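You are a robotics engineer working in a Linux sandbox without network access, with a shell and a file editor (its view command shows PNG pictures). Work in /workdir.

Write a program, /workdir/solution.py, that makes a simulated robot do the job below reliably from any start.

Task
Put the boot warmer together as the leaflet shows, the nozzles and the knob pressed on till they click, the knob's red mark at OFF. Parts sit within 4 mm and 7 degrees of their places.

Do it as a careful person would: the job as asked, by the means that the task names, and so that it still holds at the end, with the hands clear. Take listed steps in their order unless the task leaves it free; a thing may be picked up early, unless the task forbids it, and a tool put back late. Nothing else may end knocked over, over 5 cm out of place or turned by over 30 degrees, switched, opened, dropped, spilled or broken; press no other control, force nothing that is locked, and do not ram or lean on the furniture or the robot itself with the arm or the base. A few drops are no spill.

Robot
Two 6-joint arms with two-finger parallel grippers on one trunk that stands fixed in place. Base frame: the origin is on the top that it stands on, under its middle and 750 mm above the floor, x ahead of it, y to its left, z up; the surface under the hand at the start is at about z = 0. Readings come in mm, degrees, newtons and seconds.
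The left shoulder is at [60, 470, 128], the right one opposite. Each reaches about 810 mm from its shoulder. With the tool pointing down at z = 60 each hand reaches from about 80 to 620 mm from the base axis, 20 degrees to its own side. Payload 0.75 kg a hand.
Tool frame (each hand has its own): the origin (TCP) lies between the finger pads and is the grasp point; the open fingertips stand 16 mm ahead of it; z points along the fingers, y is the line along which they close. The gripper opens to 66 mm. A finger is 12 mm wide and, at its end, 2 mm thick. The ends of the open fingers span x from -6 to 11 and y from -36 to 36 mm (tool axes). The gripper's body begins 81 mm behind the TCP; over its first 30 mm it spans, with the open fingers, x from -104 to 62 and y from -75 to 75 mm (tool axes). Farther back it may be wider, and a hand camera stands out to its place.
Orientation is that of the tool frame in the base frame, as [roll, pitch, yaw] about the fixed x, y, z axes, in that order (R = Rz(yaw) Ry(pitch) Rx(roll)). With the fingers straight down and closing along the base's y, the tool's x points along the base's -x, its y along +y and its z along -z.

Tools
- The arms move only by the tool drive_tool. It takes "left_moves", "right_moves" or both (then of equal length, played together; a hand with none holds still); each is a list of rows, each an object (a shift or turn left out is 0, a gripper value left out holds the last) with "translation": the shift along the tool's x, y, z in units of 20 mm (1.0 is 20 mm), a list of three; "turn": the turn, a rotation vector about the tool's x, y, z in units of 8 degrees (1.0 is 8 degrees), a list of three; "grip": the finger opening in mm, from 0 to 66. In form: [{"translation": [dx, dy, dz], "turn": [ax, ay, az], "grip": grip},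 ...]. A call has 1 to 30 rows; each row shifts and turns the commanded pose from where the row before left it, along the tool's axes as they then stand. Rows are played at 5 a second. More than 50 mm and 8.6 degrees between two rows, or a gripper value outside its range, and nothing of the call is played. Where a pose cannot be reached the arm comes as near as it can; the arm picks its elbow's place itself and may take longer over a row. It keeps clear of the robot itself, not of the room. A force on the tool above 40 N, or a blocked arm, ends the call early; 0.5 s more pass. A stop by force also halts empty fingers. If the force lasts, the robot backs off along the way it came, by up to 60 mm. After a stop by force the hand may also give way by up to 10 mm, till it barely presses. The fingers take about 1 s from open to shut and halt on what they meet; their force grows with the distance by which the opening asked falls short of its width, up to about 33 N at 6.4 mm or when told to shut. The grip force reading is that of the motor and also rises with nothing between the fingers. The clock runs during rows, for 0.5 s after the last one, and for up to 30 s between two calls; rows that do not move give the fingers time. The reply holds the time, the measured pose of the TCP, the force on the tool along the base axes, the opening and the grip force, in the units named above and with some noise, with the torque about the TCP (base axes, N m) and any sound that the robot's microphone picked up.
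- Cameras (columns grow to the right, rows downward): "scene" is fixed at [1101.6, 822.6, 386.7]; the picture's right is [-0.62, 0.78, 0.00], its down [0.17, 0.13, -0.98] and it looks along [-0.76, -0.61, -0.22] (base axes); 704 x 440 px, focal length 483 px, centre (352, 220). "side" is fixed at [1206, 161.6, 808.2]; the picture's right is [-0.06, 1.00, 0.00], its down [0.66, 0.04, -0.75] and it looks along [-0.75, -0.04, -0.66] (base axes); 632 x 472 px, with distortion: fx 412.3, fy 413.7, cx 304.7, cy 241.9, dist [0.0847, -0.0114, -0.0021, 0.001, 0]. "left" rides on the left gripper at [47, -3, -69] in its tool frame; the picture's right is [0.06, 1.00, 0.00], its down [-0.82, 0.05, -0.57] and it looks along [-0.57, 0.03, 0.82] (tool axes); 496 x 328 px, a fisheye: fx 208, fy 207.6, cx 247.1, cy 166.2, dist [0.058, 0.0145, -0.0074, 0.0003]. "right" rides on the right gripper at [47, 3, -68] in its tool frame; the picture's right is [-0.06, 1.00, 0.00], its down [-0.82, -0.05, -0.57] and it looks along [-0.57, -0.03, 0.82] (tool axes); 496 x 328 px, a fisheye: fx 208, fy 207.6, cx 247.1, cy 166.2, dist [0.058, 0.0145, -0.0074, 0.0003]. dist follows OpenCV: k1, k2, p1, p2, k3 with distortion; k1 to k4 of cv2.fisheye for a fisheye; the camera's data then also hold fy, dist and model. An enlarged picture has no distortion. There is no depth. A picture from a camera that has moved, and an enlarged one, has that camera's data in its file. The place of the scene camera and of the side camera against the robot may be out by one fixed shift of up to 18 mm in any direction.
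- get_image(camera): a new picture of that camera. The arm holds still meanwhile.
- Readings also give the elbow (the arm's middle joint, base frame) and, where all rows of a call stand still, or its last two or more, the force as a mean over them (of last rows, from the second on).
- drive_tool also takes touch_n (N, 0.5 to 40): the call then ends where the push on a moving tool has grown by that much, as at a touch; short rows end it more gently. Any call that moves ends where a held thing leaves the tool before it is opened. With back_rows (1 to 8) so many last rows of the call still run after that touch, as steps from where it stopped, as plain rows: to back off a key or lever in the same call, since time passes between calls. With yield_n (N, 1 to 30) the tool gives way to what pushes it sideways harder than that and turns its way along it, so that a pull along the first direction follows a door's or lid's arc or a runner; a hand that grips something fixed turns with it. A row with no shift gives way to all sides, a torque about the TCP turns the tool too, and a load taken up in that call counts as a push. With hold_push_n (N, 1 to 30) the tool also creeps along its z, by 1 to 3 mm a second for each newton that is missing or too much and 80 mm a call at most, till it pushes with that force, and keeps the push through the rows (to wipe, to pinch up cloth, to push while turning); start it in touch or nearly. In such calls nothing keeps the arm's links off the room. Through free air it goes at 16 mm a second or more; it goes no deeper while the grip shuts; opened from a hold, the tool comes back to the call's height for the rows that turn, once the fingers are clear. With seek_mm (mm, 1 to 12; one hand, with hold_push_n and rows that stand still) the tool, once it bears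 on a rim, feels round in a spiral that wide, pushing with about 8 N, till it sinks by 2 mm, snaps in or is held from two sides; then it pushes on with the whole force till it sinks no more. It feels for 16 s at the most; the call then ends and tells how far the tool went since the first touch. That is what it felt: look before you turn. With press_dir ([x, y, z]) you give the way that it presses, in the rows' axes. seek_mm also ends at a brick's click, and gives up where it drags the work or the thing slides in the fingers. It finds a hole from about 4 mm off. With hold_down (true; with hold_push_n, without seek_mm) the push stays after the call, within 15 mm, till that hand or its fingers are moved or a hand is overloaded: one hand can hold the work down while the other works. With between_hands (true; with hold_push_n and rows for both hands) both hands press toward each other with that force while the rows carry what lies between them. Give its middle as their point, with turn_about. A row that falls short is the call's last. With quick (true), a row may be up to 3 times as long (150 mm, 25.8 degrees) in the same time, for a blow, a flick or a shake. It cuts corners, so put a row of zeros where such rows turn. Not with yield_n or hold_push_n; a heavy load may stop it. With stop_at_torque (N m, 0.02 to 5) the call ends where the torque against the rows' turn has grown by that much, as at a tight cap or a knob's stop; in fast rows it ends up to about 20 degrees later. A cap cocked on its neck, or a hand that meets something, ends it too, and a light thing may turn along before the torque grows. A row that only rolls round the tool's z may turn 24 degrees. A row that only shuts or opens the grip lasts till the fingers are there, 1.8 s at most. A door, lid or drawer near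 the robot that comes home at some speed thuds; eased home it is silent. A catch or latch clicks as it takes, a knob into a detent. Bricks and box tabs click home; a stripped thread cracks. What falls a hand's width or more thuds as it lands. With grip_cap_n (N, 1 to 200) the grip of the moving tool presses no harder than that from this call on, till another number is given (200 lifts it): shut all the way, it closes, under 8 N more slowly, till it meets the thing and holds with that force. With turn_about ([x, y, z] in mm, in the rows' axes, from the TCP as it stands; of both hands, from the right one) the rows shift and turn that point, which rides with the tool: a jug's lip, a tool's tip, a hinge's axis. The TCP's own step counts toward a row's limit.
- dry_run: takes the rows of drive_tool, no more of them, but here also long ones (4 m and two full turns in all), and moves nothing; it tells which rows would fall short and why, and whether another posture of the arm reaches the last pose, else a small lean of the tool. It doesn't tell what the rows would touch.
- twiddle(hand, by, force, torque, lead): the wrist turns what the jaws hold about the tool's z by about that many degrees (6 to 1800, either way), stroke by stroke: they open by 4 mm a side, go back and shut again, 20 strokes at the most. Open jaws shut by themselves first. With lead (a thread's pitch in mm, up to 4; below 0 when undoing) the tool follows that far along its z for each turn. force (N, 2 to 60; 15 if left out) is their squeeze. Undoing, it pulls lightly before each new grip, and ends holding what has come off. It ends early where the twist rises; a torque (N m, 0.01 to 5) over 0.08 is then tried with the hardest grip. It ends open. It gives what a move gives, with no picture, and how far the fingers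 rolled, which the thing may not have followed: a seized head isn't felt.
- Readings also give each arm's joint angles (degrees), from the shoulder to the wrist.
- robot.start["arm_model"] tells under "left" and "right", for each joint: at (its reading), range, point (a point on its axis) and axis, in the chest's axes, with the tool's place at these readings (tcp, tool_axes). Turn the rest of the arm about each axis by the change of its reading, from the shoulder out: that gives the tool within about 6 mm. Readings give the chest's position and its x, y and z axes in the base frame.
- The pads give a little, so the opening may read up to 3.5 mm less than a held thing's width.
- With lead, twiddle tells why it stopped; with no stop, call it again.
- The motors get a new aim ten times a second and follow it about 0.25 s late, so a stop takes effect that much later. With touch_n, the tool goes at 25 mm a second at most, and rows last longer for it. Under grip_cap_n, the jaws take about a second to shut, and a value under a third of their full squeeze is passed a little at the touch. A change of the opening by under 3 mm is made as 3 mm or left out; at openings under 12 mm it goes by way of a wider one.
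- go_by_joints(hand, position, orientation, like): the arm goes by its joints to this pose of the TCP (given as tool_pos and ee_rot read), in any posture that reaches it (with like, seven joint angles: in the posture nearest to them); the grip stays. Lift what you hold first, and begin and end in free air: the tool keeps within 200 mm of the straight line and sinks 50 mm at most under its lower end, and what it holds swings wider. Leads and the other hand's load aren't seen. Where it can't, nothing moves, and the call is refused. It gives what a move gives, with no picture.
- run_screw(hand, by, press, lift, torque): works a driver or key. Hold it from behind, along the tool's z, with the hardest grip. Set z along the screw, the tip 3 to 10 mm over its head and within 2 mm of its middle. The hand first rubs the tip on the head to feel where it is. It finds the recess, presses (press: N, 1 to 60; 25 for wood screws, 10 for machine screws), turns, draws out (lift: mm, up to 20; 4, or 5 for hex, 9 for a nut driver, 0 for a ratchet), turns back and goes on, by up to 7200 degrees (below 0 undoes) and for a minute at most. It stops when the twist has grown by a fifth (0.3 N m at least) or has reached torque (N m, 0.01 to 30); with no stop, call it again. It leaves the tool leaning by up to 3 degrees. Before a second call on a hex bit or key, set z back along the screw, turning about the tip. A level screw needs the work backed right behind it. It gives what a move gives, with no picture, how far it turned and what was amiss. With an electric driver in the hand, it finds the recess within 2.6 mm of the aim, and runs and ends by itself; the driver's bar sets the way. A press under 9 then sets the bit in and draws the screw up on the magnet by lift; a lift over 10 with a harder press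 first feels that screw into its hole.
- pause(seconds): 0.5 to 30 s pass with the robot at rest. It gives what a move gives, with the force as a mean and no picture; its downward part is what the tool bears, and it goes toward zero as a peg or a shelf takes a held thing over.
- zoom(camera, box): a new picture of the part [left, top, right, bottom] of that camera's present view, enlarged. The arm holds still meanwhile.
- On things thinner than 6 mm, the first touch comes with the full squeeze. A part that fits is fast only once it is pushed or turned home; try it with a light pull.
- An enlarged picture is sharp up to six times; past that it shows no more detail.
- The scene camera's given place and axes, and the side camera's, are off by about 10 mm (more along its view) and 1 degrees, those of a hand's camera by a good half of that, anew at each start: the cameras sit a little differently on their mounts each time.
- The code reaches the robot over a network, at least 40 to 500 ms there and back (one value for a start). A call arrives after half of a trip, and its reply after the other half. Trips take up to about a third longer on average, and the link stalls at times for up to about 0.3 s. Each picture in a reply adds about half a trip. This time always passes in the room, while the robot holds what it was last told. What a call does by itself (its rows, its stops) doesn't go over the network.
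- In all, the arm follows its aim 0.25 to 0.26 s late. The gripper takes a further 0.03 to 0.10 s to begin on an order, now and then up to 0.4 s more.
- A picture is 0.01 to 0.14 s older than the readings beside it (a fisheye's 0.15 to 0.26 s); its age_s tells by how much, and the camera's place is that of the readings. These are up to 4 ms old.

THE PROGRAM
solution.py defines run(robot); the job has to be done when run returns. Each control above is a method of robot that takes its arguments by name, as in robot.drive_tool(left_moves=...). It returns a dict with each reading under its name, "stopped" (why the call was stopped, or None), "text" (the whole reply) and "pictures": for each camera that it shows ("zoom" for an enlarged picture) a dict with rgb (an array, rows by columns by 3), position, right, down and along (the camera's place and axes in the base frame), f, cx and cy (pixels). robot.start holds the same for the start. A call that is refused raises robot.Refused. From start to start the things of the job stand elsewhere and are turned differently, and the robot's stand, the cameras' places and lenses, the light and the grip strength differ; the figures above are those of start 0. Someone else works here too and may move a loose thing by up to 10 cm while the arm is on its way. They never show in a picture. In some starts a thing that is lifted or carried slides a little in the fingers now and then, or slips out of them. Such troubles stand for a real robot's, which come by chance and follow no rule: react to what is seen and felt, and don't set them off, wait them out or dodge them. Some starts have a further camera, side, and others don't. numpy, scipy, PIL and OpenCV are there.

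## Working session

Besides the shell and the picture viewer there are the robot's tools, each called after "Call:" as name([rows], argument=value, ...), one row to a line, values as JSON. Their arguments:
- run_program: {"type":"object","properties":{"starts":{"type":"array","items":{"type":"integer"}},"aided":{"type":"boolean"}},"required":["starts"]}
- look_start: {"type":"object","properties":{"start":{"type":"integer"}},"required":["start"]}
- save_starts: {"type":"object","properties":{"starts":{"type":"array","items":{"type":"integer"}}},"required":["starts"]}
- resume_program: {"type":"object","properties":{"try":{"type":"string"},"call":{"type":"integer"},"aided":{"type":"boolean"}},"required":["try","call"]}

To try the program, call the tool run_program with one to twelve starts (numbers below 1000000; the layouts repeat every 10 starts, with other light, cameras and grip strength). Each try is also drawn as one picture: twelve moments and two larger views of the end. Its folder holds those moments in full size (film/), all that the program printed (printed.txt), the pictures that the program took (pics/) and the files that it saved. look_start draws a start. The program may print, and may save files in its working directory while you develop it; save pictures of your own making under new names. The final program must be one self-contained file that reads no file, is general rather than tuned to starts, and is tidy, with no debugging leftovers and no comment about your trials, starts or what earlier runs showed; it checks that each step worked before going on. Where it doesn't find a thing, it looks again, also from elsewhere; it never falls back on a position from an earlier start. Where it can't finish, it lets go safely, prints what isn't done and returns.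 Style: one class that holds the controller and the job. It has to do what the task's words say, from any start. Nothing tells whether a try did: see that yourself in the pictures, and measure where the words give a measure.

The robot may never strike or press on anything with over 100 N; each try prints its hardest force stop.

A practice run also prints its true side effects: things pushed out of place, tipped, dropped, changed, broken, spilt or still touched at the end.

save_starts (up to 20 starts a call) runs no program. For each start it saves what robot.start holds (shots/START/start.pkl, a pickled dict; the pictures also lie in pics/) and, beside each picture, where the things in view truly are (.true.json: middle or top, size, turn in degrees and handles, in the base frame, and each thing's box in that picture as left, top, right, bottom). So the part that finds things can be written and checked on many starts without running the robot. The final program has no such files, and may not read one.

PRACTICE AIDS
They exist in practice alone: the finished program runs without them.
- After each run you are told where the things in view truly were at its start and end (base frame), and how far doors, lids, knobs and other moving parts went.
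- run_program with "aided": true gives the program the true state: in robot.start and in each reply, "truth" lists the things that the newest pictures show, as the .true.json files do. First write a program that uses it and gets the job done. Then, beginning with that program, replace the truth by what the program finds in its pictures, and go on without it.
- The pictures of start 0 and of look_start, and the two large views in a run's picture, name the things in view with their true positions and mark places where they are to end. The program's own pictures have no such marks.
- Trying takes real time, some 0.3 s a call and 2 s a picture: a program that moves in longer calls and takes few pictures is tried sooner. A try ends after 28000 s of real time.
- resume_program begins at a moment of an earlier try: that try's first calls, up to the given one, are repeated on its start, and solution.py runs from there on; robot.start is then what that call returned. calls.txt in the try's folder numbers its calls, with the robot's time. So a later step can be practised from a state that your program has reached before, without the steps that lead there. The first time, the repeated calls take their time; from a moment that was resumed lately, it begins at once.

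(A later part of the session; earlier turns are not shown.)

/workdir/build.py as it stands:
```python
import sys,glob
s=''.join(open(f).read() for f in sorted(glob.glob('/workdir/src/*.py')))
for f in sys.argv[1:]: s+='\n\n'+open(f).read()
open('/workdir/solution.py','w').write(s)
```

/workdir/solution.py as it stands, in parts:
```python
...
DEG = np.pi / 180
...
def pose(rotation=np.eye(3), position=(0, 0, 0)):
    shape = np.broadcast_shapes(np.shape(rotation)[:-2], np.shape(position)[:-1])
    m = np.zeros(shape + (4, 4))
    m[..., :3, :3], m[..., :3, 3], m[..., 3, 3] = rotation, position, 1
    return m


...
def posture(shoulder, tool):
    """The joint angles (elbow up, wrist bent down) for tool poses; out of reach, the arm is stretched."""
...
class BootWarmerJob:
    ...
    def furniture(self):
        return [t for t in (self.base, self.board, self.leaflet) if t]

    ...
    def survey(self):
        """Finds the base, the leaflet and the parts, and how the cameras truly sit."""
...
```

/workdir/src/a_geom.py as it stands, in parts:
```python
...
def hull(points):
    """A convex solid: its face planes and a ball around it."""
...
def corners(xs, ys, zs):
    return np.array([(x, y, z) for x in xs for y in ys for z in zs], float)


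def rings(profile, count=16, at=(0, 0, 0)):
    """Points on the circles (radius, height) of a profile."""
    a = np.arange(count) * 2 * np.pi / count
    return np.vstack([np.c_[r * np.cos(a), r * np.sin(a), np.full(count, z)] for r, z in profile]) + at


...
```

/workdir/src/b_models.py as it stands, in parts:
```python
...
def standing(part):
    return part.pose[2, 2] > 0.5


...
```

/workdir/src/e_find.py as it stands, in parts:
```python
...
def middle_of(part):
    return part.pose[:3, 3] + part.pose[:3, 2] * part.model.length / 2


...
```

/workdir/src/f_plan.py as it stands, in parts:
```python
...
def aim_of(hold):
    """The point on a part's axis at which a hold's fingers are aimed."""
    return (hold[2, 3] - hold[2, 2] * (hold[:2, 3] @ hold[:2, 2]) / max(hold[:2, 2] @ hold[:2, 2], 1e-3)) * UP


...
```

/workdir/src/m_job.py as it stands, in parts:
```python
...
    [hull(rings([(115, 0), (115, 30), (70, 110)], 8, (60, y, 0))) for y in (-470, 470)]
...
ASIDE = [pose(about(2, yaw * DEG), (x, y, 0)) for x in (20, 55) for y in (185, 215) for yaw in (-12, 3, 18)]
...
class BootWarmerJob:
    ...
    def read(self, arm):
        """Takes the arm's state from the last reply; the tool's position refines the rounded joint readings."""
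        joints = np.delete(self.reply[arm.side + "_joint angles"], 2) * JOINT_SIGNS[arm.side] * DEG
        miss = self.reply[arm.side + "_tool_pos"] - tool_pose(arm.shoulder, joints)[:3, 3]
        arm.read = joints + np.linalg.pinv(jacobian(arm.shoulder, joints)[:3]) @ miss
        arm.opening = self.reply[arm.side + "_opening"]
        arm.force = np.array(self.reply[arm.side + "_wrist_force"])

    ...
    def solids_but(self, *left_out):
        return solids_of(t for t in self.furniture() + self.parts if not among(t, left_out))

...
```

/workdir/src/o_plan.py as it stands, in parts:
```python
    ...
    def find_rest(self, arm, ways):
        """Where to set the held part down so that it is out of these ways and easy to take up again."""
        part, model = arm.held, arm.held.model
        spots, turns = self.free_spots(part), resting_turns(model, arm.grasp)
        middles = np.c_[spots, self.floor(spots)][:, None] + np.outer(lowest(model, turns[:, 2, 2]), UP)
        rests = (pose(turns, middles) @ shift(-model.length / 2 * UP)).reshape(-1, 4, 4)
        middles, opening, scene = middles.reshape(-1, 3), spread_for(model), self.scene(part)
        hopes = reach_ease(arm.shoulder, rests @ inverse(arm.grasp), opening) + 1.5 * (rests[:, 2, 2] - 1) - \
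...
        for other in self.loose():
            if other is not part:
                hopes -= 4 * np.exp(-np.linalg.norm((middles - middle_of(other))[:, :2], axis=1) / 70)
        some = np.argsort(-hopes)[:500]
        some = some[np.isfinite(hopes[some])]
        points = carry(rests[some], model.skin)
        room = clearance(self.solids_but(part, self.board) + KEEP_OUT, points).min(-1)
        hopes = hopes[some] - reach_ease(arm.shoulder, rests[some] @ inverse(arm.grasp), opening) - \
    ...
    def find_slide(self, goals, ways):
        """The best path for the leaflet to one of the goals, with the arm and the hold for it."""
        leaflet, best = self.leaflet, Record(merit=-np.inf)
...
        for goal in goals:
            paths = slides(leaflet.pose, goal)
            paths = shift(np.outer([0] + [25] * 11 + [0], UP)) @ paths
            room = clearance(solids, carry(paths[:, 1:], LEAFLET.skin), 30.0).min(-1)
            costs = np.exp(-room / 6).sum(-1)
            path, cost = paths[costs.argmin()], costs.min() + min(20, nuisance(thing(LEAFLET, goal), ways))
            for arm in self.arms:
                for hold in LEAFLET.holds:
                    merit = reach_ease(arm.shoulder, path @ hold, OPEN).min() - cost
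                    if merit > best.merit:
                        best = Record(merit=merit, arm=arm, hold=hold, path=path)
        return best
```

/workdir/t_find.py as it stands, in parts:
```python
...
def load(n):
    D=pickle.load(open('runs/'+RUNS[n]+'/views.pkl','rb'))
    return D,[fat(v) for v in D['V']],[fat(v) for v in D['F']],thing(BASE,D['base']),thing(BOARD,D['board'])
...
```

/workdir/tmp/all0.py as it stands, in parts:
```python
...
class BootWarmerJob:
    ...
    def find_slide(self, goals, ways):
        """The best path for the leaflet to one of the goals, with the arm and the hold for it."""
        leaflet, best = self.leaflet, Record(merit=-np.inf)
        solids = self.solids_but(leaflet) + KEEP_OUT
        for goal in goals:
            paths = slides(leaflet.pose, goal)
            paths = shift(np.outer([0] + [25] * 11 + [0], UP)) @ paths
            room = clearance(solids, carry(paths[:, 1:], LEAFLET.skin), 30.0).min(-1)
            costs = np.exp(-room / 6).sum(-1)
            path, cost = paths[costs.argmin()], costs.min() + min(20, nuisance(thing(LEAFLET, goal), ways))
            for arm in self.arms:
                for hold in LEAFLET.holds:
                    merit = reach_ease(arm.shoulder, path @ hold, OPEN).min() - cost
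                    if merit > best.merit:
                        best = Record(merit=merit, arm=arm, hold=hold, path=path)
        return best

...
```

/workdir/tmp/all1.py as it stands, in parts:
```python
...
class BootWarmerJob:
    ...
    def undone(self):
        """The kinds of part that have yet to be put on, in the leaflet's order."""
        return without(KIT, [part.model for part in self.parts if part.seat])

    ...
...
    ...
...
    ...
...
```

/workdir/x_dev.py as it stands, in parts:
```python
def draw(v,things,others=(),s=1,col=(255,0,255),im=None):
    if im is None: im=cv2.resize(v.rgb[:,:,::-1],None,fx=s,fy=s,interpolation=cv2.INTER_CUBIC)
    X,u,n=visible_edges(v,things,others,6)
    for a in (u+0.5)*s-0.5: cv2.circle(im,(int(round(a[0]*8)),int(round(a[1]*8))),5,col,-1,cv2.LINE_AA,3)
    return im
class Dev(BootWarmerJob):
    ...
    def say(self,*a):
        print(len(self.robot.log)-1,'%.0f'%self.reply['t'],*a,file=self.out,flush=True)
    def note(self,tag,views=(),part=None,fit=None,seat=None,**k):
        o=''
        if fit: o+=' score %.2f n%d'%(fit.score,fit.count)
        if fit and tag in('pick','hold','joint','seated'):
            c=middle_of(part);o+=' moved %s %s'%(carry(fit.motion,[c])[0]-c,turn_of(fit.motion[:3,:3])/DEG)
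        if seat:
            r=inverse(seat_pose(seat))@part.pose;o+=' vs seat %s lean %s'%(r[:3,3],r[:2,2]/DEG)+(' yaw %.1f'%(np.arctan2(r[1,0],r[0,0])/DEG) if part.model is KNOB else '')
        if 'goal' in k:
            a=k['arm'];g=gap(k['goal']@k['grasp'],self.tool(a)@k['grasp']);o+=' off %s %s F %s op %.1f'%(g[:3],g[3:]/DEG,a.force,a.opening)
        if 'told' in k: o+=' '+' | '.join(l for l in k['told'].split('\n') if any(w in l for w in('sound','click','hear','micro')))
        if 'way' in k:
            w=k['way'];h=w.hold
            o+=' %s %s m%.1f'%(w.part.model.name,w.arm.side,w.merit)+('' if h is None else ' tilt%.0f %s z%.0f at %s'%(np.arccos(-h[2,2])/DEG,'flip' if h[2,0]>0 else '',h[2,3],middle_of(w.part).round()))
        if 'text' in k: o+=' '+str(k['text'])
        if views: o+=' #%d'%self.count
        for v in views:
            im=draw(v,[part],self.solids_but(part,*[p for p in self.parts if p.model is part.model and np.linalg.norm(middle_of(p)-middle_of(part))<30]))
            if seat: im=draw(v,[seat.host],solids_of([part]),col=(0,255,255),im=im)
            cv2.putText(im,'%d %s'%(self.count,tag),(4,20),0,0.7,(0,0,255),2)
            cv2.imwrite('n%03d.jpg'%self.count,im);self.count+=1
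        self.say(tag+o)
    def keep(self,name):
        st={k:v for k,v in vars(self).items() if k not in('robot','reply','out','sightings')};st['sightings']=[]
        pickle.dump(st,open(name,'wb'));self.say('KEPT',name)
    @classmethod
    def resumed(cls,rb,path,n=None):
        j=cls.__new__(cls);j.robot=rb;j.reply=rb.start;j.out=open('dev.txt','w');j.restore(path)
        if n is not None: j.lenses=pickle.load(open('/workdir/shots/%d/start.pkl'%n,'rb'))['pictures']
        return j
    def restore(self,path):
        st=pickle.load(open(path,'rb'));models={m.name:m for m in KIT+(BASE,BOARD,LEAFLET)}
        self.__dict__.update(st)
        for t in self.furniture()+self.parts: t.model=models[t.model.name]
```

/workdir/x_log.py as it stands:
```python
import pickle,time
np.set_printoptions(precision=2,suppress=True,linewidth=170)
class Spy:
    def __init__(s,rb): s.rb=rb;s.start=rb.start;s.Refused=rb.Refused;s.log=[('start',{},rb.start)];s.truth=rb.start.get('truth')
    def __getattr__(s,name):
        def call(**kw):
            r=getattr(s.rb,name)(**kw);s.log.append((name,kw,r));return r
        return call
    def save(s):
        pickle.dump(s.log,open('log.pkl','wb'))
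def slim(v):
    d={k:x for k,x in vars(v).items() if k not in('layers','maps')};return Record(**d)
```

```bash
    def advance(self, model):
        """Puts on the next part of a kind, or moves one thing that has to be moved for that."""
        if not any(part.model is model for part in self.loose()):
            raise Trouble("a %s was not found" % model.name)
        ways = [self.plan(model)]
        while True:
            way = ways[-1]
            self.note("plan", way=way)
            if not np.isfinite(way.merit):
                way.part.price += 10
                raise Trouble("no hand can take the %s" % way.part.model.name)
            blockers = blockers_of(way)
            if among(self.leaflet, blockers):
                return self.move_leaflet(ASIDE + [self.leaflet_home], ways)
            if not blockers:
                break
            ways.append(self.best_pinch(blockers[0], [other.part for other in ways]))
        self.pick(way)
        if way.seat:
            self.put_on(way.arm, way.seat)
            self.setbacks = 0
        else:
            self.set_down(way.arm, ways[:-1])

    def free_hands(self):
        """Puts down what a hand still holds and takes both arms out of the way."""
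        for arm in self.arms:
            if arm.held:
                self.grip(arm, 0)
                arm.held = arm.held if arm.opening > 1 else None
            if arm.held is self.leaflet and arm.held:
                self.stand_leaflet(arm)
            elif arm.held and not arm.held.seat:
                self.glide(arm, shift(LIFT * UP) @ self.tool(arm))
                self.set_down(arm)
            elif arm_room(arm.shoulder, self.joints(arm), hand_skin(arm.opening), self.solids_but()) < 20:
                self.let_go(arm, min(OPEN, max(arm.opening + 16, 50)))
        for arm in self.arms:
            self.park(arm)

    def work(self):
        """Works through the leaflet's steps. After a setback it frees the hands and looks at everything again."""
        near = None
        for _ in range(MOST_STEPS):
            try:
                if near is not None:
                    self.free_hands()
                    self.take_stock(near)
                    near = None
                unclicked = [part for part in self.parts if part.seat and part.model.clicks and not part.snapped]
                if unclicked:
                    self.press_home(unclicked[0])
                elif self.undone():
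                    self.advance(self.undone()[0])
                else:
                    return
            except (Trouble, self.robot.Refused) as trouble:
                print("setback:", trouble)
                self.note("TROUBLE", text=trouble)
                self.setbacks += 1
                if self.setbacks > MOST_SETBACKS:
                    return
                if near is None:
                    arm = max(self.arms, key=lambda arm: travel(self.joints(arm), PARKED))
                    near = self.tool(arm)[:3, 3] * (1, 1, 0) + 30 * UP

    def tidy_up(self):
        """Frees the hands, stands the leaflet back where it was and parks the arms."""
        for _ in range(4):
            try:
                self.free_hands()
                if self.leaflet and travel_of(self.leaflet.pose, self.leaflet_home) > 20:
                    self.move_leaflet([self.leaflet_home])
                else:
                    return
            except (Trouble, self.robot.Refused) as trouble:
                print("setback:", trouble)
E
python3 - <<'E'
def sub(f,a,b,n=1):
    s=open('/workdir/src/'+f).read();assert a in s,(f,a);open('/workdir/src/'+f,'w').write(s.replace(a,b,n))
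sub('a_geom.py','from types import','from contextlib import suppress\nfrom types import')
sub('a_geom.py','def swing(a, b):','''def distance(a, b):
    """Roughly how far, in mm, the parts of a large thing are apart at two poses."""
    return np.linalg.norm(gap(a, b) * (1, 1, 1, 150, 150, 150))


def swing(a, b):''')
sub('p_work.py','travel_of(','distance(')
sub('n_survey.py','abs(gap(t.pose, fit.motion @ t.pose) * (1, 1, 1, 200, 200, 200)).max()','distance(t.pose, fit.motion @ t.pose)')
sub('m_job.py','blurs=(10, 5, 2.5), needed=0.5):','blurs=(10, 5, 2.5), needed=0.5, points=50):')
sub('m_job.py','fit.count < 50','fit.count < points')
sub('m_job.py','PARKED = ','SNAP, HARDEST_PUSH = "snap", 30\nMOST_STEPS, MOST_SETBACKS = 60, 6\nPARKED = ')
sub('b_models.py','seat=None, price=3.0','seat=None, snapped=False, price=3.0')
E
cat > t_sim.py <<'E'
from t_plan import *
BootWarmerJob.note=lambda *a,**k:None
def describe(w):
    h=w.holds[0];t=w.part.pose@h
    return f"{w.part.model.name[:5]} {w.arm.side[0]} m{w.merit:.1f} tilt{np.arccos(-h[2,2])/DEG:.0f}{' flip' if h[2,0]>0 else ''} z{aim_of(h)[2]:.0f} b{np.linalg.norm(h[:3,3]-aim_of(h)):.0f} op{w.opening:.0f} {middle_of(w.part).round()[:2]}{'' if standing(w.part) else 'L'} sk{np.arcsin(abs(h[2,1]))/DEG:.0f} q{(posture(w.arm.shoulder,t)/DEG).round()[1:]}"
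class Sim(BootWarmerJob):
    def pick(s,w):
        s.w=w;w.arm.held=w.part;g=inverse(w.holds[0]);aim=aim_of(w.holds[0])
        w.arm.grasp=twist(np.r_[0,0,0,turn_of(swing(g[:3,2],unit(g[:3,2]*(1,0,1))))],carry(g,[aim])[0])@g
    def put_on(s,arm,seat):
        p=arm.held;p.seat=seat;p.pose=seat_pose(seat);arm.held=None
        if s.w.merit<-4.5: print(' put',describe(s.w))
    def set_down(s,arm,ways=()):
        t=time.time();p=arm.held;d=describe(s.w);p.pose=s.find_rest(arm,ways);p.price+=2;arm.held=None
        print(' clear' if ways else ' stage',d,'->',middle_of(p).round()[:2],p.pose[:3,2].round(1),'%.0fs'%(time.time()-t))
    def move_leaflet(s,goals,ways=()):
        t=time.time();sl=s.find_slide(goals,ways);s.leaflet.price+=3;s.leaflet.pose=sl.path[-1]
        print(' leaflet m%.1f'%sl.merit,sl.arm.side,sl.path[-1][:2,3].round(),round(yaw(sl.path[-1])),'for',ways and describe(ways[0]),'%.0fs'%(time.time()-t))
if __name__=='__main__':
  for n in map(int,sys.argv[1:]):
    j=job(n);j.__class__=Sim;j.leaflet_home=j.leaflet.pose;t0=time.time();print('==',n)
    for k in range(22):
        if not j.undone(): break
        try: j.advance(j.undone()[0])
        except Trouble as e: print(' TROUBLE',e);break
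    if distance(j.leaflet.pose,j.leaflet_home)>20: j.move_leaflet([j.leaflet_home])
    print(' steps',k,'%.0fs'%(time.time()-t0))
E
sed -i 's/thing(MODELS\[m\],p,seat=None)/thing(MODELS[m],p)/' t_plan.py
cat > allplan.sh <<'E'
(python3 t_sim.py ${1:-0 1 12 4 3} > tmp/o1 2>&1 &  python3 t_sim.py ${2:-5 7 8 9 6} > tmp/o2 2>&1; wait); cat tmp/o1 tmp/o2 | sed 's/\.\([] ]\)/\1/g; s/  */ /g'
E
timeout 570 sh allplan.sh "3 5" "6 7"
```

```text
== 3
 leaflet m-0.5 left [ 20 215] -12 for boot l m-13.1 tilt65 z43 b7 op66 [745 189]L sk27 q[ 61 40 22 32 116] 1s
 stage boot l m-10.1 tilt65 z43 b7 op66 [745 189]L sk27 q[ 61 40 22 32 116] -> [ 80 -151] [0 0 1] 2s
 leaflet m-1.0 left [177 235] 30 for () 0s
 steps 11 28s
== 5
 leaflet m-0.9 left [ 20 215] -12 for short l m-11.5 tilt55 z58 b0 op52 [734 171] sk0 q[ 58 44 33 28 -41] 1s
 clear long l m-0.7 tilt25 z119 b0 op54 [567 234] sk0 q[25 77 -3 53 7] -> [357 308] [0 0 1] 2s
 clear boot l m-0.4 tilt35 z43 b0 op66 [655 203] sk0 q[44 63 6 38 -9] -> [685 319] [0 0 1] 2s
 stage mitte r m-9.6 tilt55 flip z46 b11 op63 [605 35]L sk24 q[ 60 47 41 28 -60] -> [ 74 -202] [0 0 1] 19s
 leaflet m-14.8 left [185 269] 36 for () 0s
 steps 13 56s
== 6
 stage knob l m-5.4 tilt5 z12 b11 op54 [440 210] sk0 q[25 94 -1 57 10] -> [289 149] [0 0 1] 6s
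 leaflet m-4.2 left [ 20 185] -12 for mitte l m-14.0 tilt65 flip z46 b7 op63 [668 111]L sk14 q[ 57 44 5 44 -13] 1s
 clear long l m-0.7 tilt35 z119 b0 op54 [585 153] sk0 q[31 71 1 43 -2] -> [385 336] [0 0 1] 2s
 stage mitte l m-8.0 tilt65 flip z46 b7 op63 [668 111]L sk14 q[ 57 44 5 44 -13] -> [663 341] [-0.9 -0.3 -0.2] 1s
 stage boot l m-12.0 tilt105 flip z43 b11 op61 [711 147]L sk29 q[ 56 51 -25 25 -101] -> [431 291] [-0.9 0.3 0 ] 3s
 leaflet m-67.9 left [216 279] 45 for () 0s
 steps 14 45s
== 7
 leaflet m-17.0 left [ 20 185] -12 for mitte l m-17.0 tilt55 flip z46 b7 op63 [644 92]L sk12 q[ 65 34 -46 59 78] 1s
 clear long l m-0.6 tilt20 z119 b0 op54 [572 281] sk0 q[25 75 0 59 -1] -> [329 279] [0 0 1] 2s
 stage mitte l m-11.0 tilt55 flip z46 b7 op63 [644 92]L sk12 q[ 65 34 -46 59 78] -> [663 341] [0 0 1] 3s
 leaflet m-74.9 left [204 270] 55 for () 0s
 steps 12 38s
```

```bash
cd /workdir && ls src && python3 - <<'E'
def sub(f,a,b,n=1):
    s=open('/workdir/src/'+f).read();assert a in s,(f,a);open('/workdir/src/'+f,'w').write(s.replace(a,b,n))
s=open('src/m_job.py').read()
a=s.index('KEEP_OUT = ');b=s.index('ASIDE = ')
s=s[:a]+'''ROBOT_STAND = [hull(rings([(46, 0), (46, 1000)], 12))] + \\
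    [hull(rings([(115, 0), (115, 30), (70, 110)], 8, (60, y, 0))) for y in (-470, 470)]
KEEP_OUT = ROBOT_STAND + [hull(corners((170, 1200), (430, 1300), (0, 140)))]
'''+s[b:]
open('src/m_job.py','w').write(s)
sub('o_plan.py','solids = self.solids_but(leaflet) + KEEP_OUT','solids = self.solids_but(leaflet) + ROBOT_STAND')
sub('o_plan.py','''+ 1.5 * (rests[:, 2, 2] - 1)
''','''+ 1.5 * (rests[:, 2, 2] - 1) - \\
            np.linalg.norm(middles - middle_of(part), axis=1) / 400
''')
E
timeout 570 sh allplan.sh "3 5 0 1 4" "6 7 8 9 12"
```

```text
a_geom.py
b_models.py
c_arm.py
d_vision.py
e_find.py
f_plan.py
m_job.py
n_survey.py
o_plan.py
p_work.py
== 3
 leaflet m-0.5 left [ 20 215] -12 for boot l m-13.1 tilt65 z43 b7 op66 [745 189]L sk27 q[ 61 40 22 32 116] 1s
 stage boot l m-10.1 tilt65 z43 b7 op66 [745 189]L sk27 q[ 61 40 22 32 116] -> [685 319] [0 0 1] 2s
 leaflet m-0.6 left [177 235] 30 for () 0s
 steps 11 30s
== 5
 leaflet m-0.6 left [ 20 215] -12 for short l m-11.5 tilt55 z58 b0 op52 [734 171] sk0 q[ 58 44 33 28 -41] 1s
 clear long l m-0.7 tilt25 z119 b0 op54 [567 234] sk0 q[25 77 -3 53 7] -> [357 308] [0 0 1] 3s
 clear boot l m-0.4 tilt35 z43 b0 op66 [655 203] sk0 q[44 63 6 38 -9] -> [685 319] [0 0 1] 2s
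 stage mitte r m-9.6 tilt55 flip z46 b11 op63 [605 35]L sk24 q[ 60 47 41 28 -60] -> [ 312 -100] [0 0 1] 21s
 leaflet m-0.5 left [185 269] 36 for () 0s
 steps 13 65s
== 0
 stage mitte l m-11.0 tilt95 flip z16 b7 op52 [621 133]L sk0 q[ 48 57 -15 48 107] -> [176 36] [ 0.8 0.6 -0.2] 5s
 steps 10 27s
== 1
 stage mitte r m-5.0 tilt95 z30 b2 op63 [232 -9]L sk0 q[34 78 5 69 67] -> [176 36] [ 0.8 0.6 -0.2] 2s
 put mitte l m-5.5 tilt25 z42 b7 op61 [445 95] sk0 q[ 44 33 26 106 -92]
 stage long r m-6.0 tilt115 flip z42 b2 op54 [ 163 -243]L sk0 q[ 18 113 5 75 8] -> [ 108 -122] [-0.8 -0.6 0 ] 2s
 steps 11 86s
== 4
 put mitte r m-5.0 tilt95 z18 b3 op61 [400 50] sk0 q[ 32 103 164 51 -169]
 steps 9 21s
== 6
 stage knob l m-5.4 tilt5 z12 b11 op54 [440 210] sk0 q[25 94 -1 57 10] -> [318 177] [0 0 1] 6s
 leaflet m-0.6 left [ 20 215] -12 for mitte l m-14.0 tilt65 flip z46 b7 op63 [668 111]L sk14 q[ 57 44 5 44 -13] 1s
 clear long l m-0.7 tilt35 z119 b0 op54 [585 153] sk0 q[31 71 1 43 -2] -> [431 291] [0 0 1] 2s
 stage mitte l m-8.1 tilt65 flip z46 b11 op63 [668 111]L sk14 q[ 56 46 5 44 -13] -> [267 -54] [0 0 1] 7s
 stage boot l m-12.0 tilt105 flip z43 b11 op61 [711 147]L sk29 q[ 56 51 -25 25 -101] -> [459 319] [-0.9 0.3 0 ] 3s
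 leaflet m-0.6 left [216 279] 45 for () 0s
 steps 14 53s
== 7
 leaflet m-0.6 left [ 55 215] 3 for mitte l m-17.0 tilt55 flip z46 b7 op63 [644 92]L sk12 q[ 65 34 -46 59 78] 1s
 clear long l m-0.6 tilt20 z119 b0 op54 [572 281] sk0 q[25 75 0 59 -1] -> [402 262] [0 0 1] 3s
 stage mitte l m-11.2 tilt55 flip z46 b7 op63 [644 92]L sk12 q[ 65 34 -46 59 78] -> [125 30] [0 0 1] 4s
 leaflet m-0.7 left [204 270] 55 for () 0s
 steps 12 40s
== 8
 stage short l m-5.2 tilt95 flip z59 b2 op54 [276 161]L sk0 q[ 18 108 -3 61 -11] -> [261 121] [0.8 0.6 0 ] 2s
 put mitte l m-6.0 tilt25 z42 b7 op61 [445 95] sk0 q[ 38 44 25 97 -85]
 steps 10 55s
== 9
 leaflet m-1.4 left [ 20 215] -12 for long l m-4.6 tilt45 z75 b0 op52 [678 114] sk0 q[53 45 -0 37 0] 1s
 leaflet m-2.3 left [144 257] 43 for () 0s
 steps 10 31s
== 12
 steps 9 36s
```

```bash
cd /workdir && python3 - <<'E'
s=open('x_dev.py').read()
a=s.index("        if 'way' in k:");b=s.index("        if 'text' in k")
s=s[:a]+'''        if 'way' in k:
            w=k['way'];o+=' %s m%.1f at %s%s'%(w.part.model.name,w.merit,middle_of(w.part).round(),'' if standing(w.part) else 'L')
            if np.isfinite(w.merit):
                h=w.holds[0];o+=' %s %s tilt%.0f%s z%.0f b%.0f sk%.0f op%.0f q%s'%(w.arm.side,'seat' if w.seat else 'PINCH',np.arccos(-h[2,2])/DEG,' flip' if h[2,0]>0 else '',aim_of(h)[2],np.linalg.norm(h[:3,3]-aim_of(h)),np.arcsin(abs(h[2,1]))/DEG,w.opening,(posture(w.arm.shoulder,w.part.pose@h)/DEG).round())
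'''+s[b:]
s=s.replace("    def keep(self,name):","""    def advance(self,model):
        self.keep('s%d.pkl'%(len(self.robot.log)-1+self.first));super().advance(model)
    def keep(self,name):""").replace("    count=0\n","    count=0;first=0\n").replace("print(len(self.robot.log)-1,","print(len(self.robot.log)-1+self.first,").replace(";self.say('KEPT',name)","")
s=s.replace("for t in self.furniture()+self.parts: t.model=models[t.model.name]","for t in self.furniture()+self.parts: t.model=models[t.model.name]\n        self.first=int(''.join(c for c in path.split('/')[-1] if c.isdigit()))")
s=s.replace("im=draw(v,[part],self.solids_but(part,*[p for p in self.parts if p.model is part.model and np.linalg.norm(middle_of(p)-middle_of(part))<30]))","im=draw(v,[part],self.solids_but(part,*[a.held for a in self.arms],*[p for p in self.parts if p.model is part.model and np.linalg.norm(middle_of(p)-middle_of(part))<30]))")
open('x_dev.py','w').write(s)
E
cat > x4.py <<'E'
RESUME=None
def run(robot):
    import traceback
    rb=Spy(robot)
    try:
        if RESUME: j=Dev.resumed(rb,RESUME)
        else:
            j=Dev(rb);j.out=open('dev.txt','w')
            j.survey();j.say([(p.model.name[:5],round(float(p.merit),2)) for p in j.parts],list(j.fixed))
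        j.work();j.tidy_up();print('undone',[m.name for m in j.undone()],'cpu %.0f'%time.process_time())
    except Exception: print(traceback.format_exc()[-900:])
    finally:
        for name,kw,r in rb.log[1:]: r.pop('pictures',None)
        rb.save()
E
cat > dv.sh <<'E'
# usage: dv.sh RUNGLOB [pattern]
for d in /workdir/runs/$1*; do echo "== $d"; grep -E "${2:-plan|TROUBLE|rest|slide|track|stock|snap|^[0-9]+ [0-9]+ \[}" $d/dev.txt | sed 's/\.\([] ]\)/\1/g; s/  */ /g; s/\[ /[/g; s/ \]/]/g' | cut -c1-${3:-190}; done
E
python3 build.py x_log.py x_dev.py x4.py && python3 -c "import ast;ast.parse(open('solution.py').read())"
```

```text
(no output)
```

Call:
run_program(starts=[3,6,7], aided=true)

```text
start 3: the program ran to its end; ended at 1006 s after 475 calls; force stops 0; side effects: none; picture: runs/021_start3/film.png
truly, at the start (base frame, mm): long air tube middle [157.0, -204.0, 18.0], turned 143.0 degrees; short air tube middle [263.0, 55.0, 62.0], turned 157.0 degrees; short air tube middle [584.0, 35.0, 53.0], turned -81.0 degrees; long air tube middle [682.0, 134.0, 83.0], turned -64.0 degrees; boot nozzle middle [229.0, -238.0, 25.0], turned 176.0 degrees; mitten nozzle middle [360.0, -108.0, 28.0], turned 117.0 degrees; mitten nozzle middle [545.0, 206.0, 46.0], turned -156.0 degrees; boot nozzle middle [744.0, 189.0, 25.0], turned -45.0 degrees; timer knob middle [490.0, 246.0, 19.0], turned 10.0 degrees; boot warmer leaflet middle [177.0, 235.0, 133.0], turned 30.0 degrees; boot warmer base middle [442.0, 53.0, 46.0], turned 45.0 degrees; warmer parts board middle [421.0, 74.0, 15.0], turned 45.0 degrees
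truly, at the end (base frame, mm): long air tube middle [354.0, 5.0, 140.0], turned -95.0 degrees; short air tube middle [444.0, 96.0, 110.0], turned -175.0 degrees; short air tube middle [399.0, 51.0, 110.0], turned -45.0 degrees; long air tube middle [489.0, 142.0, 140.0], turned -129.0 degrees; boot nozzle middle [354.0, 6.0, 236.0], turned 173.0 degrees; mitten nozzle middle [399.0, 51.0, 179.0], turned -113.0 degrees; mitten nozzle middle [444.0, 96.0, 179.0], turned -131.0 degrees; boot nozzle middle [489.0, 141.0, 236.0], turned 101.0 degrees; timer knob middle [469.0, 26.0, 67.0], turned 44.0 degrees; yellow t-shirt middle [555.0, 599.0, 34.0], its own corners (two of the hem, then the upper outer ends) [[581.0, 663.0, 1.0], [578.0, 594.0, 1.0], [470.0, 528.0, 1.0], [510.0, 620.0, 1.0]], the middle of its top edge [529.0, 602.0, 64.0], 17% lying open; boot warmer leaflet middle [176.0, 234.0, 133.0], turned 30.0 degrees
undone [] cpu 109

start 6: the program ran to its end; ended at 1399 s after 588 calls; force stops 0; side effects: none; picture: runs/021_start6/film.png
truly, at the start (base frame, mm): long air tube middle [262.0, -271.0, 83.0], turned -26.0 degrees; short air tube middle [193.0, -2.0, 62.0], turned -162.0 degrees; short air tube middle [546.0, 204.0, 62.0], turned 45.0 degrees; long air tube middle [585.0, 154.0, 92.0], turned 58.0 degrees; boot nozzle middle [276.0, -180.0, 34.0], turned 108.0 degrees; mitten nozzle middle [411.0, -181.0, 19.0], turned -43.0 degrees; mitten nozzle middle [667.0, 112.0, 18.0], turned 58.0 degrees; boot nozzle middle [710.0, 148.0, 24.0], turned -17.0 degrees; timer knob middle [440.0, 209.0, 19.0], turned -104.0 degrees; boot warmer leaflet middle [216.0, 279.0, 133.0], turned 45.0 degrees; boot warmer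 base middle [442.0, 53.0, 46.0], turned 45.0 degrees; warmer parts board middle [421.0, 74.0, 15.0], turned 45.0 degrees
truly, at the end (base frame, mm): long air tube middle [354.0, 6.0, 140.0], turned -119.0 degrees; short air tube middle [445.0, 96.0, 110.0], turned 124.0 degrees; short air tube middle [399.0, 51.0, 110.0], turned 119.0 degrees; long air tube middle [489.0, 142.0, 140.0], turned 19.0 degrees; boot nozzle middle [354.0, 6.0, 236.0], turned 152.0 degrees; mitten nozzle middle [399.0, 51.0, 179.0], turned -99.0 degrees; mitten nozzle middle [445.0, 96.0, 179.0], turned 88.0 degrees; boot nozzle middle [728.0, 145.0, 25.0], turned -16.0 degrees; timer knob middle [468.0, 26.0, 67.0], turned 47.0 degrees; boot warmer leaflet middle [209.0, 276.0, 133.0], turned 45.0 degrees; yellow t-shirt middle [555.0, 599.0, 34.0], its own corners (two of the hem, then the upper outer ends) [[581.0, 663.0, 1.0], [578.0, 594.0, 1.0], [470.0, 528.0, 1.0], [510.0, 620.0, 1.0]], the middle of its top edge [529.0, 602.0, 64.0], 17% lying open
setback: the mitten nozzle did not stay where it was set down
setback: no hand can take the boot nozzle
setback: no hand can take the boot nozzle
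setback: no hand can take the boot nozzle
setback: no hand can take the boot nozzle
setback: no hand can take the boot nozzle
setback: no hand can take the boot nozzle
setback: no hand can take the boot nozzle
undone ['boot nozzle'] cpu 135

start 7: the program ran to its end; ended at 1368 s after 518 calls; force stops 0; side effects: bd nozzle4 on the floor; empty bottle broken; picture: runs/021_start7/film.png
truly, at the start (base frame, mm): long air tube middle [227.0, -125.0, 92.0], turned 72.0 degrees; short air tube middle [280.0, 55.0, 62.0], turned -64.0 degrees; short air tube middle [602.0, 157.0, 62.0], turned 114.0 degrees; long air tube middle [572.0, 281.0, 92.0], turned -64.0 degrees; boot nozzle middle [185.0, -178.0, 25.0], turned -115.0 degrees; mitten nozzle middle [361.0, -204.0, 19.0], turned -108.0 degrees; mitten nozzle middle [642.0, 92.0, 19.0], turned 5.0 degrees; boot nozzle middle [671.0, 194.0, 34.0], turned 24.0 degrees; timer knob middle [404.0, 204.0, 19.0], turned -96.0 degrees; boot warmer leaflet middle [204.0, 270.0, 133.0], turned 55.0 degrees; boot warmer base middle [442.0, 53.0, 46.0], turned 45.0 degrees; warmer parts board middle [421.0, 74.0, 15.0], turned 45.0 degrees
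truly, at the end (base frame, mm): long air tube middle [355.0, 5.0, 140.0], turned -29.0 degrees; short air tube middle [400.0, 51.0, 110.0], turned -40.0 degrees; short air tube middle [445.0, 97.0, 110.0], turned 77.0 degrees; long air tube middle [490.0, 141.0, 140.0], turned -150.0 degrees; boot nozzle middle [355.0, 5.0, 236.0], turned -149.0 degrees; mitten nozzle middle [400.0, 51.0, 179.0], turned 126.0 degrees; mitten nozzle middle [445.0, 97.0, 179.0], turned 159.0 degrees; boot nozzle middle [533.0, 1083.0, -725.0], turned -37.0 degrees; timer knob middle [469.0, 26.0, 67.0], turned 47.0 degrees; boot warmer leaflet middle [201.0, 270.0, 133.0], turned 56.0 degrees; yellow t-shirt middle [555.0, 599.0, 34.0], its own corners (two of the hem, then the upper outer ends) [[581.0, 663.0, 1.0], [578.0, 593.0, 1.0], [470.0, 528.0, 1.0], [510.0, 619.0, 1.0]], the middle of its top edge [529.0, 601.0, 64.0], 17% lying open
setback: the boot nozzle is no longer where it was
setback: no hand can take the boot nozzle
setback: no hand can take the boot nozzle
setback: no hand can take the boot nozzle
setback: no hand can take the boot nozzle
setback: no hand can take the boot nozzle
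setback: no hand can take the boot nozzle
undone ['boot nozzle'] cpu 166
```

```bash
cd /workdir; sh dv.sh 021_start7 "plan|TROUBLE|rest|slide|track|stock|pick|grip|^[0-9]+ [0-9]+ \[" | head -70; grep -n "heard" runs/021_start7/calls.txt | head; python3 - <<'E'
import pickle,sys
sys.path.insert(0,'/workdir')
log=pickle.load(open('/workdir/runs/021_start7/log.pkl','rb'))
last=None
for k,(n,kw,r) in enumerate(log):
    h=[l for l in r.get('text','').split('\n') if 'heard' in l]
    if h: print(k,r.get('t'),h)
    for t in r.get('truth') or []:
        if t['name']=='boot nozzle' and t['centre'][0]>500:
            c=tuple(t['centre'])
            if c!=last: print(k,r.get('t'),c,t['yaw']);last=c
E
```

```text
== /workdir/runs/021_start7
61 173 [('mitte', 1.58), ('knob', 1.5), ('mitte', 1.46), ('short', 1.31), ('boot ', 1.29), ('long ', 1.26), ('short', 1.26), ('boot ', 1.23), ('long ', 1.2)] ['scene', 'side']
61 173 plan knob m-3.1 at [403 203 19] left seat tilt25 z11 b13 sk0 op52 q[-27 29 91 -24 71 120]
64 217 pick score 0.72 n151 moved [-0.9 0.28 0.64] [0.3 -0.89 -0.01] #0
68 227 grip off [-0.09 0.77 -0.21] [0.23 -0.05 -0.15] F [-0.6 -0.2 0] op 30.8
103 292 plan short tube m-1.8 at [602 154 62] left seat tilt25 z58 b0 sk0 op52 q[-33 45 55 11 57 -28]
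105 300 pick score 0.64 n209 moved [-1.41 0.34 0] [-0.11 0.09 0] #13
114 318 grip off [0.06 -0.91 1.11] [0.08 0.01 0.16] F [0.9 0.1 0.5] op 30.8
144 373 plan short tube m-1.4 at [278 55 62] right seat tilt35 z58 b0 sk0 op52 q[76 32 82 -35 46 66]
148 400 pick score 0.75 n211 moved [-0.06 1.38 1.71] [0.52 -0.05 -0] #25
154 413 grip off [0.04 -0.59 -0.19] [0.23 0.21 -0.26] F [0.3 2.2 -0.6] op 30.8
184 466 plan mitten nozzle m-4.0 at [357 -206 19]L right seat tilt95 z18 b3 sk0 op61 q[42 20 104 -6 58 -102]
186 476 pick score 0.77 n353 moved [0.61 1.77 1.02] [-0.49 -0.65 0.33] #38
190 485 grip off [-0.32 -0.04 0.8] [0.06 0.04 0.06] F [1.7 0.4 1.7] op 38.6
219 538 plan mitten nozzle m-17.9 at [642 89 19]L left PINCH tilt55 flip z46 b11 sk12 op63 q[-22 64 34 -46 59 79]
219 538 slide (np.float64(-0.616988943773113), array([55., 215]), array([-0., -0., 3]))
233 594 track leaflet 2.0 score 0.66 n325
233 594 plan mitten nozzle m-14.9 at [642 89 19]L left PINCH tilt55 flip z46 b11 sk12 op63 q[-22 64 34 -46 59 79]
233 594 plan long tube m-0.6 at [572 279 92] left PINCH tilt20 z119 b0 sk0 op54 q[-20 26 75 0 59 -1]
236 612 pick score 0.67 n136 moved [-1.1 -0.05 -1.15] [-0.01 0.12 -0] #51
240 621 grip off [-0.19 -0.93 -0.31] [-0.19 0.11 -0.08] F [-0.6 0.3 -0.5] op 30.2
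242 625 rest (array([379.7 , 284.05, 82.5]), array([0., 0., 1]))
251 647 rested score 0.73 n137
251 647 plan mitten nozzle m-12.5 at [642 89 19]L left PINCH tilt55 flip z46 b11 sk12 op63 q[-22 64 34 -46 59 79]
254 660 pick score 0.89 n148 moved [-2.54 1.23 0.53] [-0.06 0.04 0.18] #54
266 684 grip off [-0.84 2.18 -3.31] [0.5 0.53 0.02] F [-5.4 1.7 0.4] op 32.4
268 687 rest (array([640.54, 361.15, 37]), array([0., 0., 1]))
278 714 rested score 0.90 n147
278 714 plan mitten nozzle m-2.0 at [639 361 36] left seat tilt45 z31 b3 sk0 op61 q[-23 42 76 52 52 -93]
281 725 pick score 0.87 n147 moved [0.55 -0.03 0.31] [-0.14 0.38 -0] #57
284 733 grip off [0.09 0.14 1] [-0 0 -0.09] F [0.6 -0.6 0.3] op 39.4
317 793 plan long tube m-1.1 at [223 -125 92] right seat tilt45 z75 b0 sk0 op52 q[43 10 118 53 62 -118]
321 812 pick score 0.76 n122 moved [-0.47 1.17 0.12] [-0.02 0.25 -0] #70
324 820 grip off [0.62 -0.91 -1.06] [-0.1 0.12 -0.35] F [0.1 0.4 -0.2] op 30.8
348 867 plan long tube m-1.6 at [380 284 82] left seat tilt35 z75 b0 sk0 op52 q[-13 15 108 -35 72 123]
353 889 pick score 0.79 n147 moved [-0.38 0 0.35] [-0.04 0 -0] #83
356 897 grip off [-0.1 -0.11 -0.11] [-0.02 -0.17 -0.27] F [-0.4 0.4 0.5] op 30.0
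383 945 plan boot nozzle m-1.6 at [180 -177 25]L right seat tilt55 z42 b0 sk0 op66 q[69 29 97 -3 90 8]
387 964 pick score 0.78 n171 moved [0.56 0.79 0.72] [-0.23 0.11 -0.19] #96
398 986 grip off [-0.11 0.9 1.42] [0.3 0.03 -0.09] F [0 1.4 -0.2] op 47.8
429 1041 plan boot nozzle m-1.8 at [671 191 34]L left seat tilt45 z42 b0 sk0 op66 q[-14 55 49 -44 54 -108]
434 1063 pick score 0.07 n173 moved [1.26 5.42 -1.67] [-1.58 -0.68 -0.59] #109
434 1063 TROUBLE the boot nozzle is no longer where it was
448 1099 track base 1.1 score 0.52 n1240
448 1099 track board 0.8 score 0.70 n1012
448 1099 track leaflet 2.5 score 0.75 n203
448 1099 stock [('mitte', 1.58), ('knob', 1.36), ('mitte', 1.58), ('short', 1.02), ('boot ', 0.12), ('long ', 1.09), ('short', 0.95), ('boot ', 1.54), ('long ', 1.22)]
448 1099 plan boot nozzle m-inf at [-48 -10 31]L
448 1099 TROUBLE no hand can take the boot nozzle
458 1136 track base 1.1 score 0.52 n1240
458 1136 track board 0.8 score 0.70 n1026
458 1136 track leaflet 2.4 score 0.75 n203
458 1136 stock [('mitte', 1.57), ('knob', 1.41), ('mitte', 1.57), ('short', 1.03), ('long ', 1.08), ('short', 0.93), ('boot ', 1.54), ('long ', 1.25), ('boot ', 0.96)]
458 1136 plan boot nozzle m-inf at [-48 -10 32]L
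458 1136 TROUBLE no hand can take the boot nozzle
468 1175 track base 1.1 score 0.52 n1240
468 1175 track board 0.8 score 0.69 n1026
468 1175 track leaflet 2.4 score 0.75 n203
468 1175 stock [('mitte', 1.56), ('knob', 1.41), ('mitte', 1.58), ('short', 1.01), ('long ', 1.08), ('short', 0.93), ('boot ', 1.54), ('long ', 1.25), ('boot ', 0.97)]
468 1175 plan boot nozzle m-inf at [-48 -10 32]L
468 1175 TROUBLE no hand can take the boot nozzle
479 1213 track base 1.1 score 0.52 n1240
479 1213 track board 0.8 score 0.69 n1026
479 1213 track leaflet 2.5 score 0.75 n203
479 1213 stock [('mitte', 1.58), ('knob', 1.4), ('mitte', 1.58), ('short', 1.06), ('long ', 1.09), ('short', 0.93), ('boot ', 1.54), ('long ', 1.25), ('boot ', 0.97)]
479 1213 plan boot nozzle m-inf at [-48 -10 32]L
479 1213 TROUBLE no hand can take the boot nozzle
490 1254 track base 1.0 score 0.52 n1240
490 1254 track board 0.8 score 0.70 n1027
490 1254 track leaflet 2.4 score 0.75 n203
0 0.0 (671.0, 194.0, 34.0) 24.0
99 285.5 ['heard: snap']
99 285.5 (671.0, 195.0, 34.0) 24.0
215 531.2 ['heard: snap']
253 660.1 (675.0, 196.0, 34.0) 24.0
254 None (678.0, 198.0, 34.0) 24.0
255 663.5 (672.0, 195.0, 33.0) 25.0
256 665.2 (669.0, 201.0, 33.0) 26.0
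259 671.4 (669.0, 196.0, 43.0) -37.0
260 673.1 (668.0, 195.0, 43.0) -47.0
261 674.9 (668.0, 194.0, 44.0) -47.0
262 676.8 (668.0, 201.0, 41.0) -28.0
263 678.7 (669.0, 198.0, 42.0) -33.0
264 680.5 (672.0, 207.0, 45.0) -80.0
265 682.2 (725.0, 252.0, 25.0) 50.0
266 683.7 (1005.0, 474.0, -382.0) -121.0
267 687.0 ['heard: thud, thud']
267 687.0 (649.0, 994.0, -725.0) -37.0
268 None (615.0, 1020.0, -725.0) 143.0
269 696.3 (533.0, 1083.0, -725.0) -37.0
313 787.0 ['heard: snap']
425 1034.7 ['heard: snap']
489 1254.3 ['heard: crash']
```

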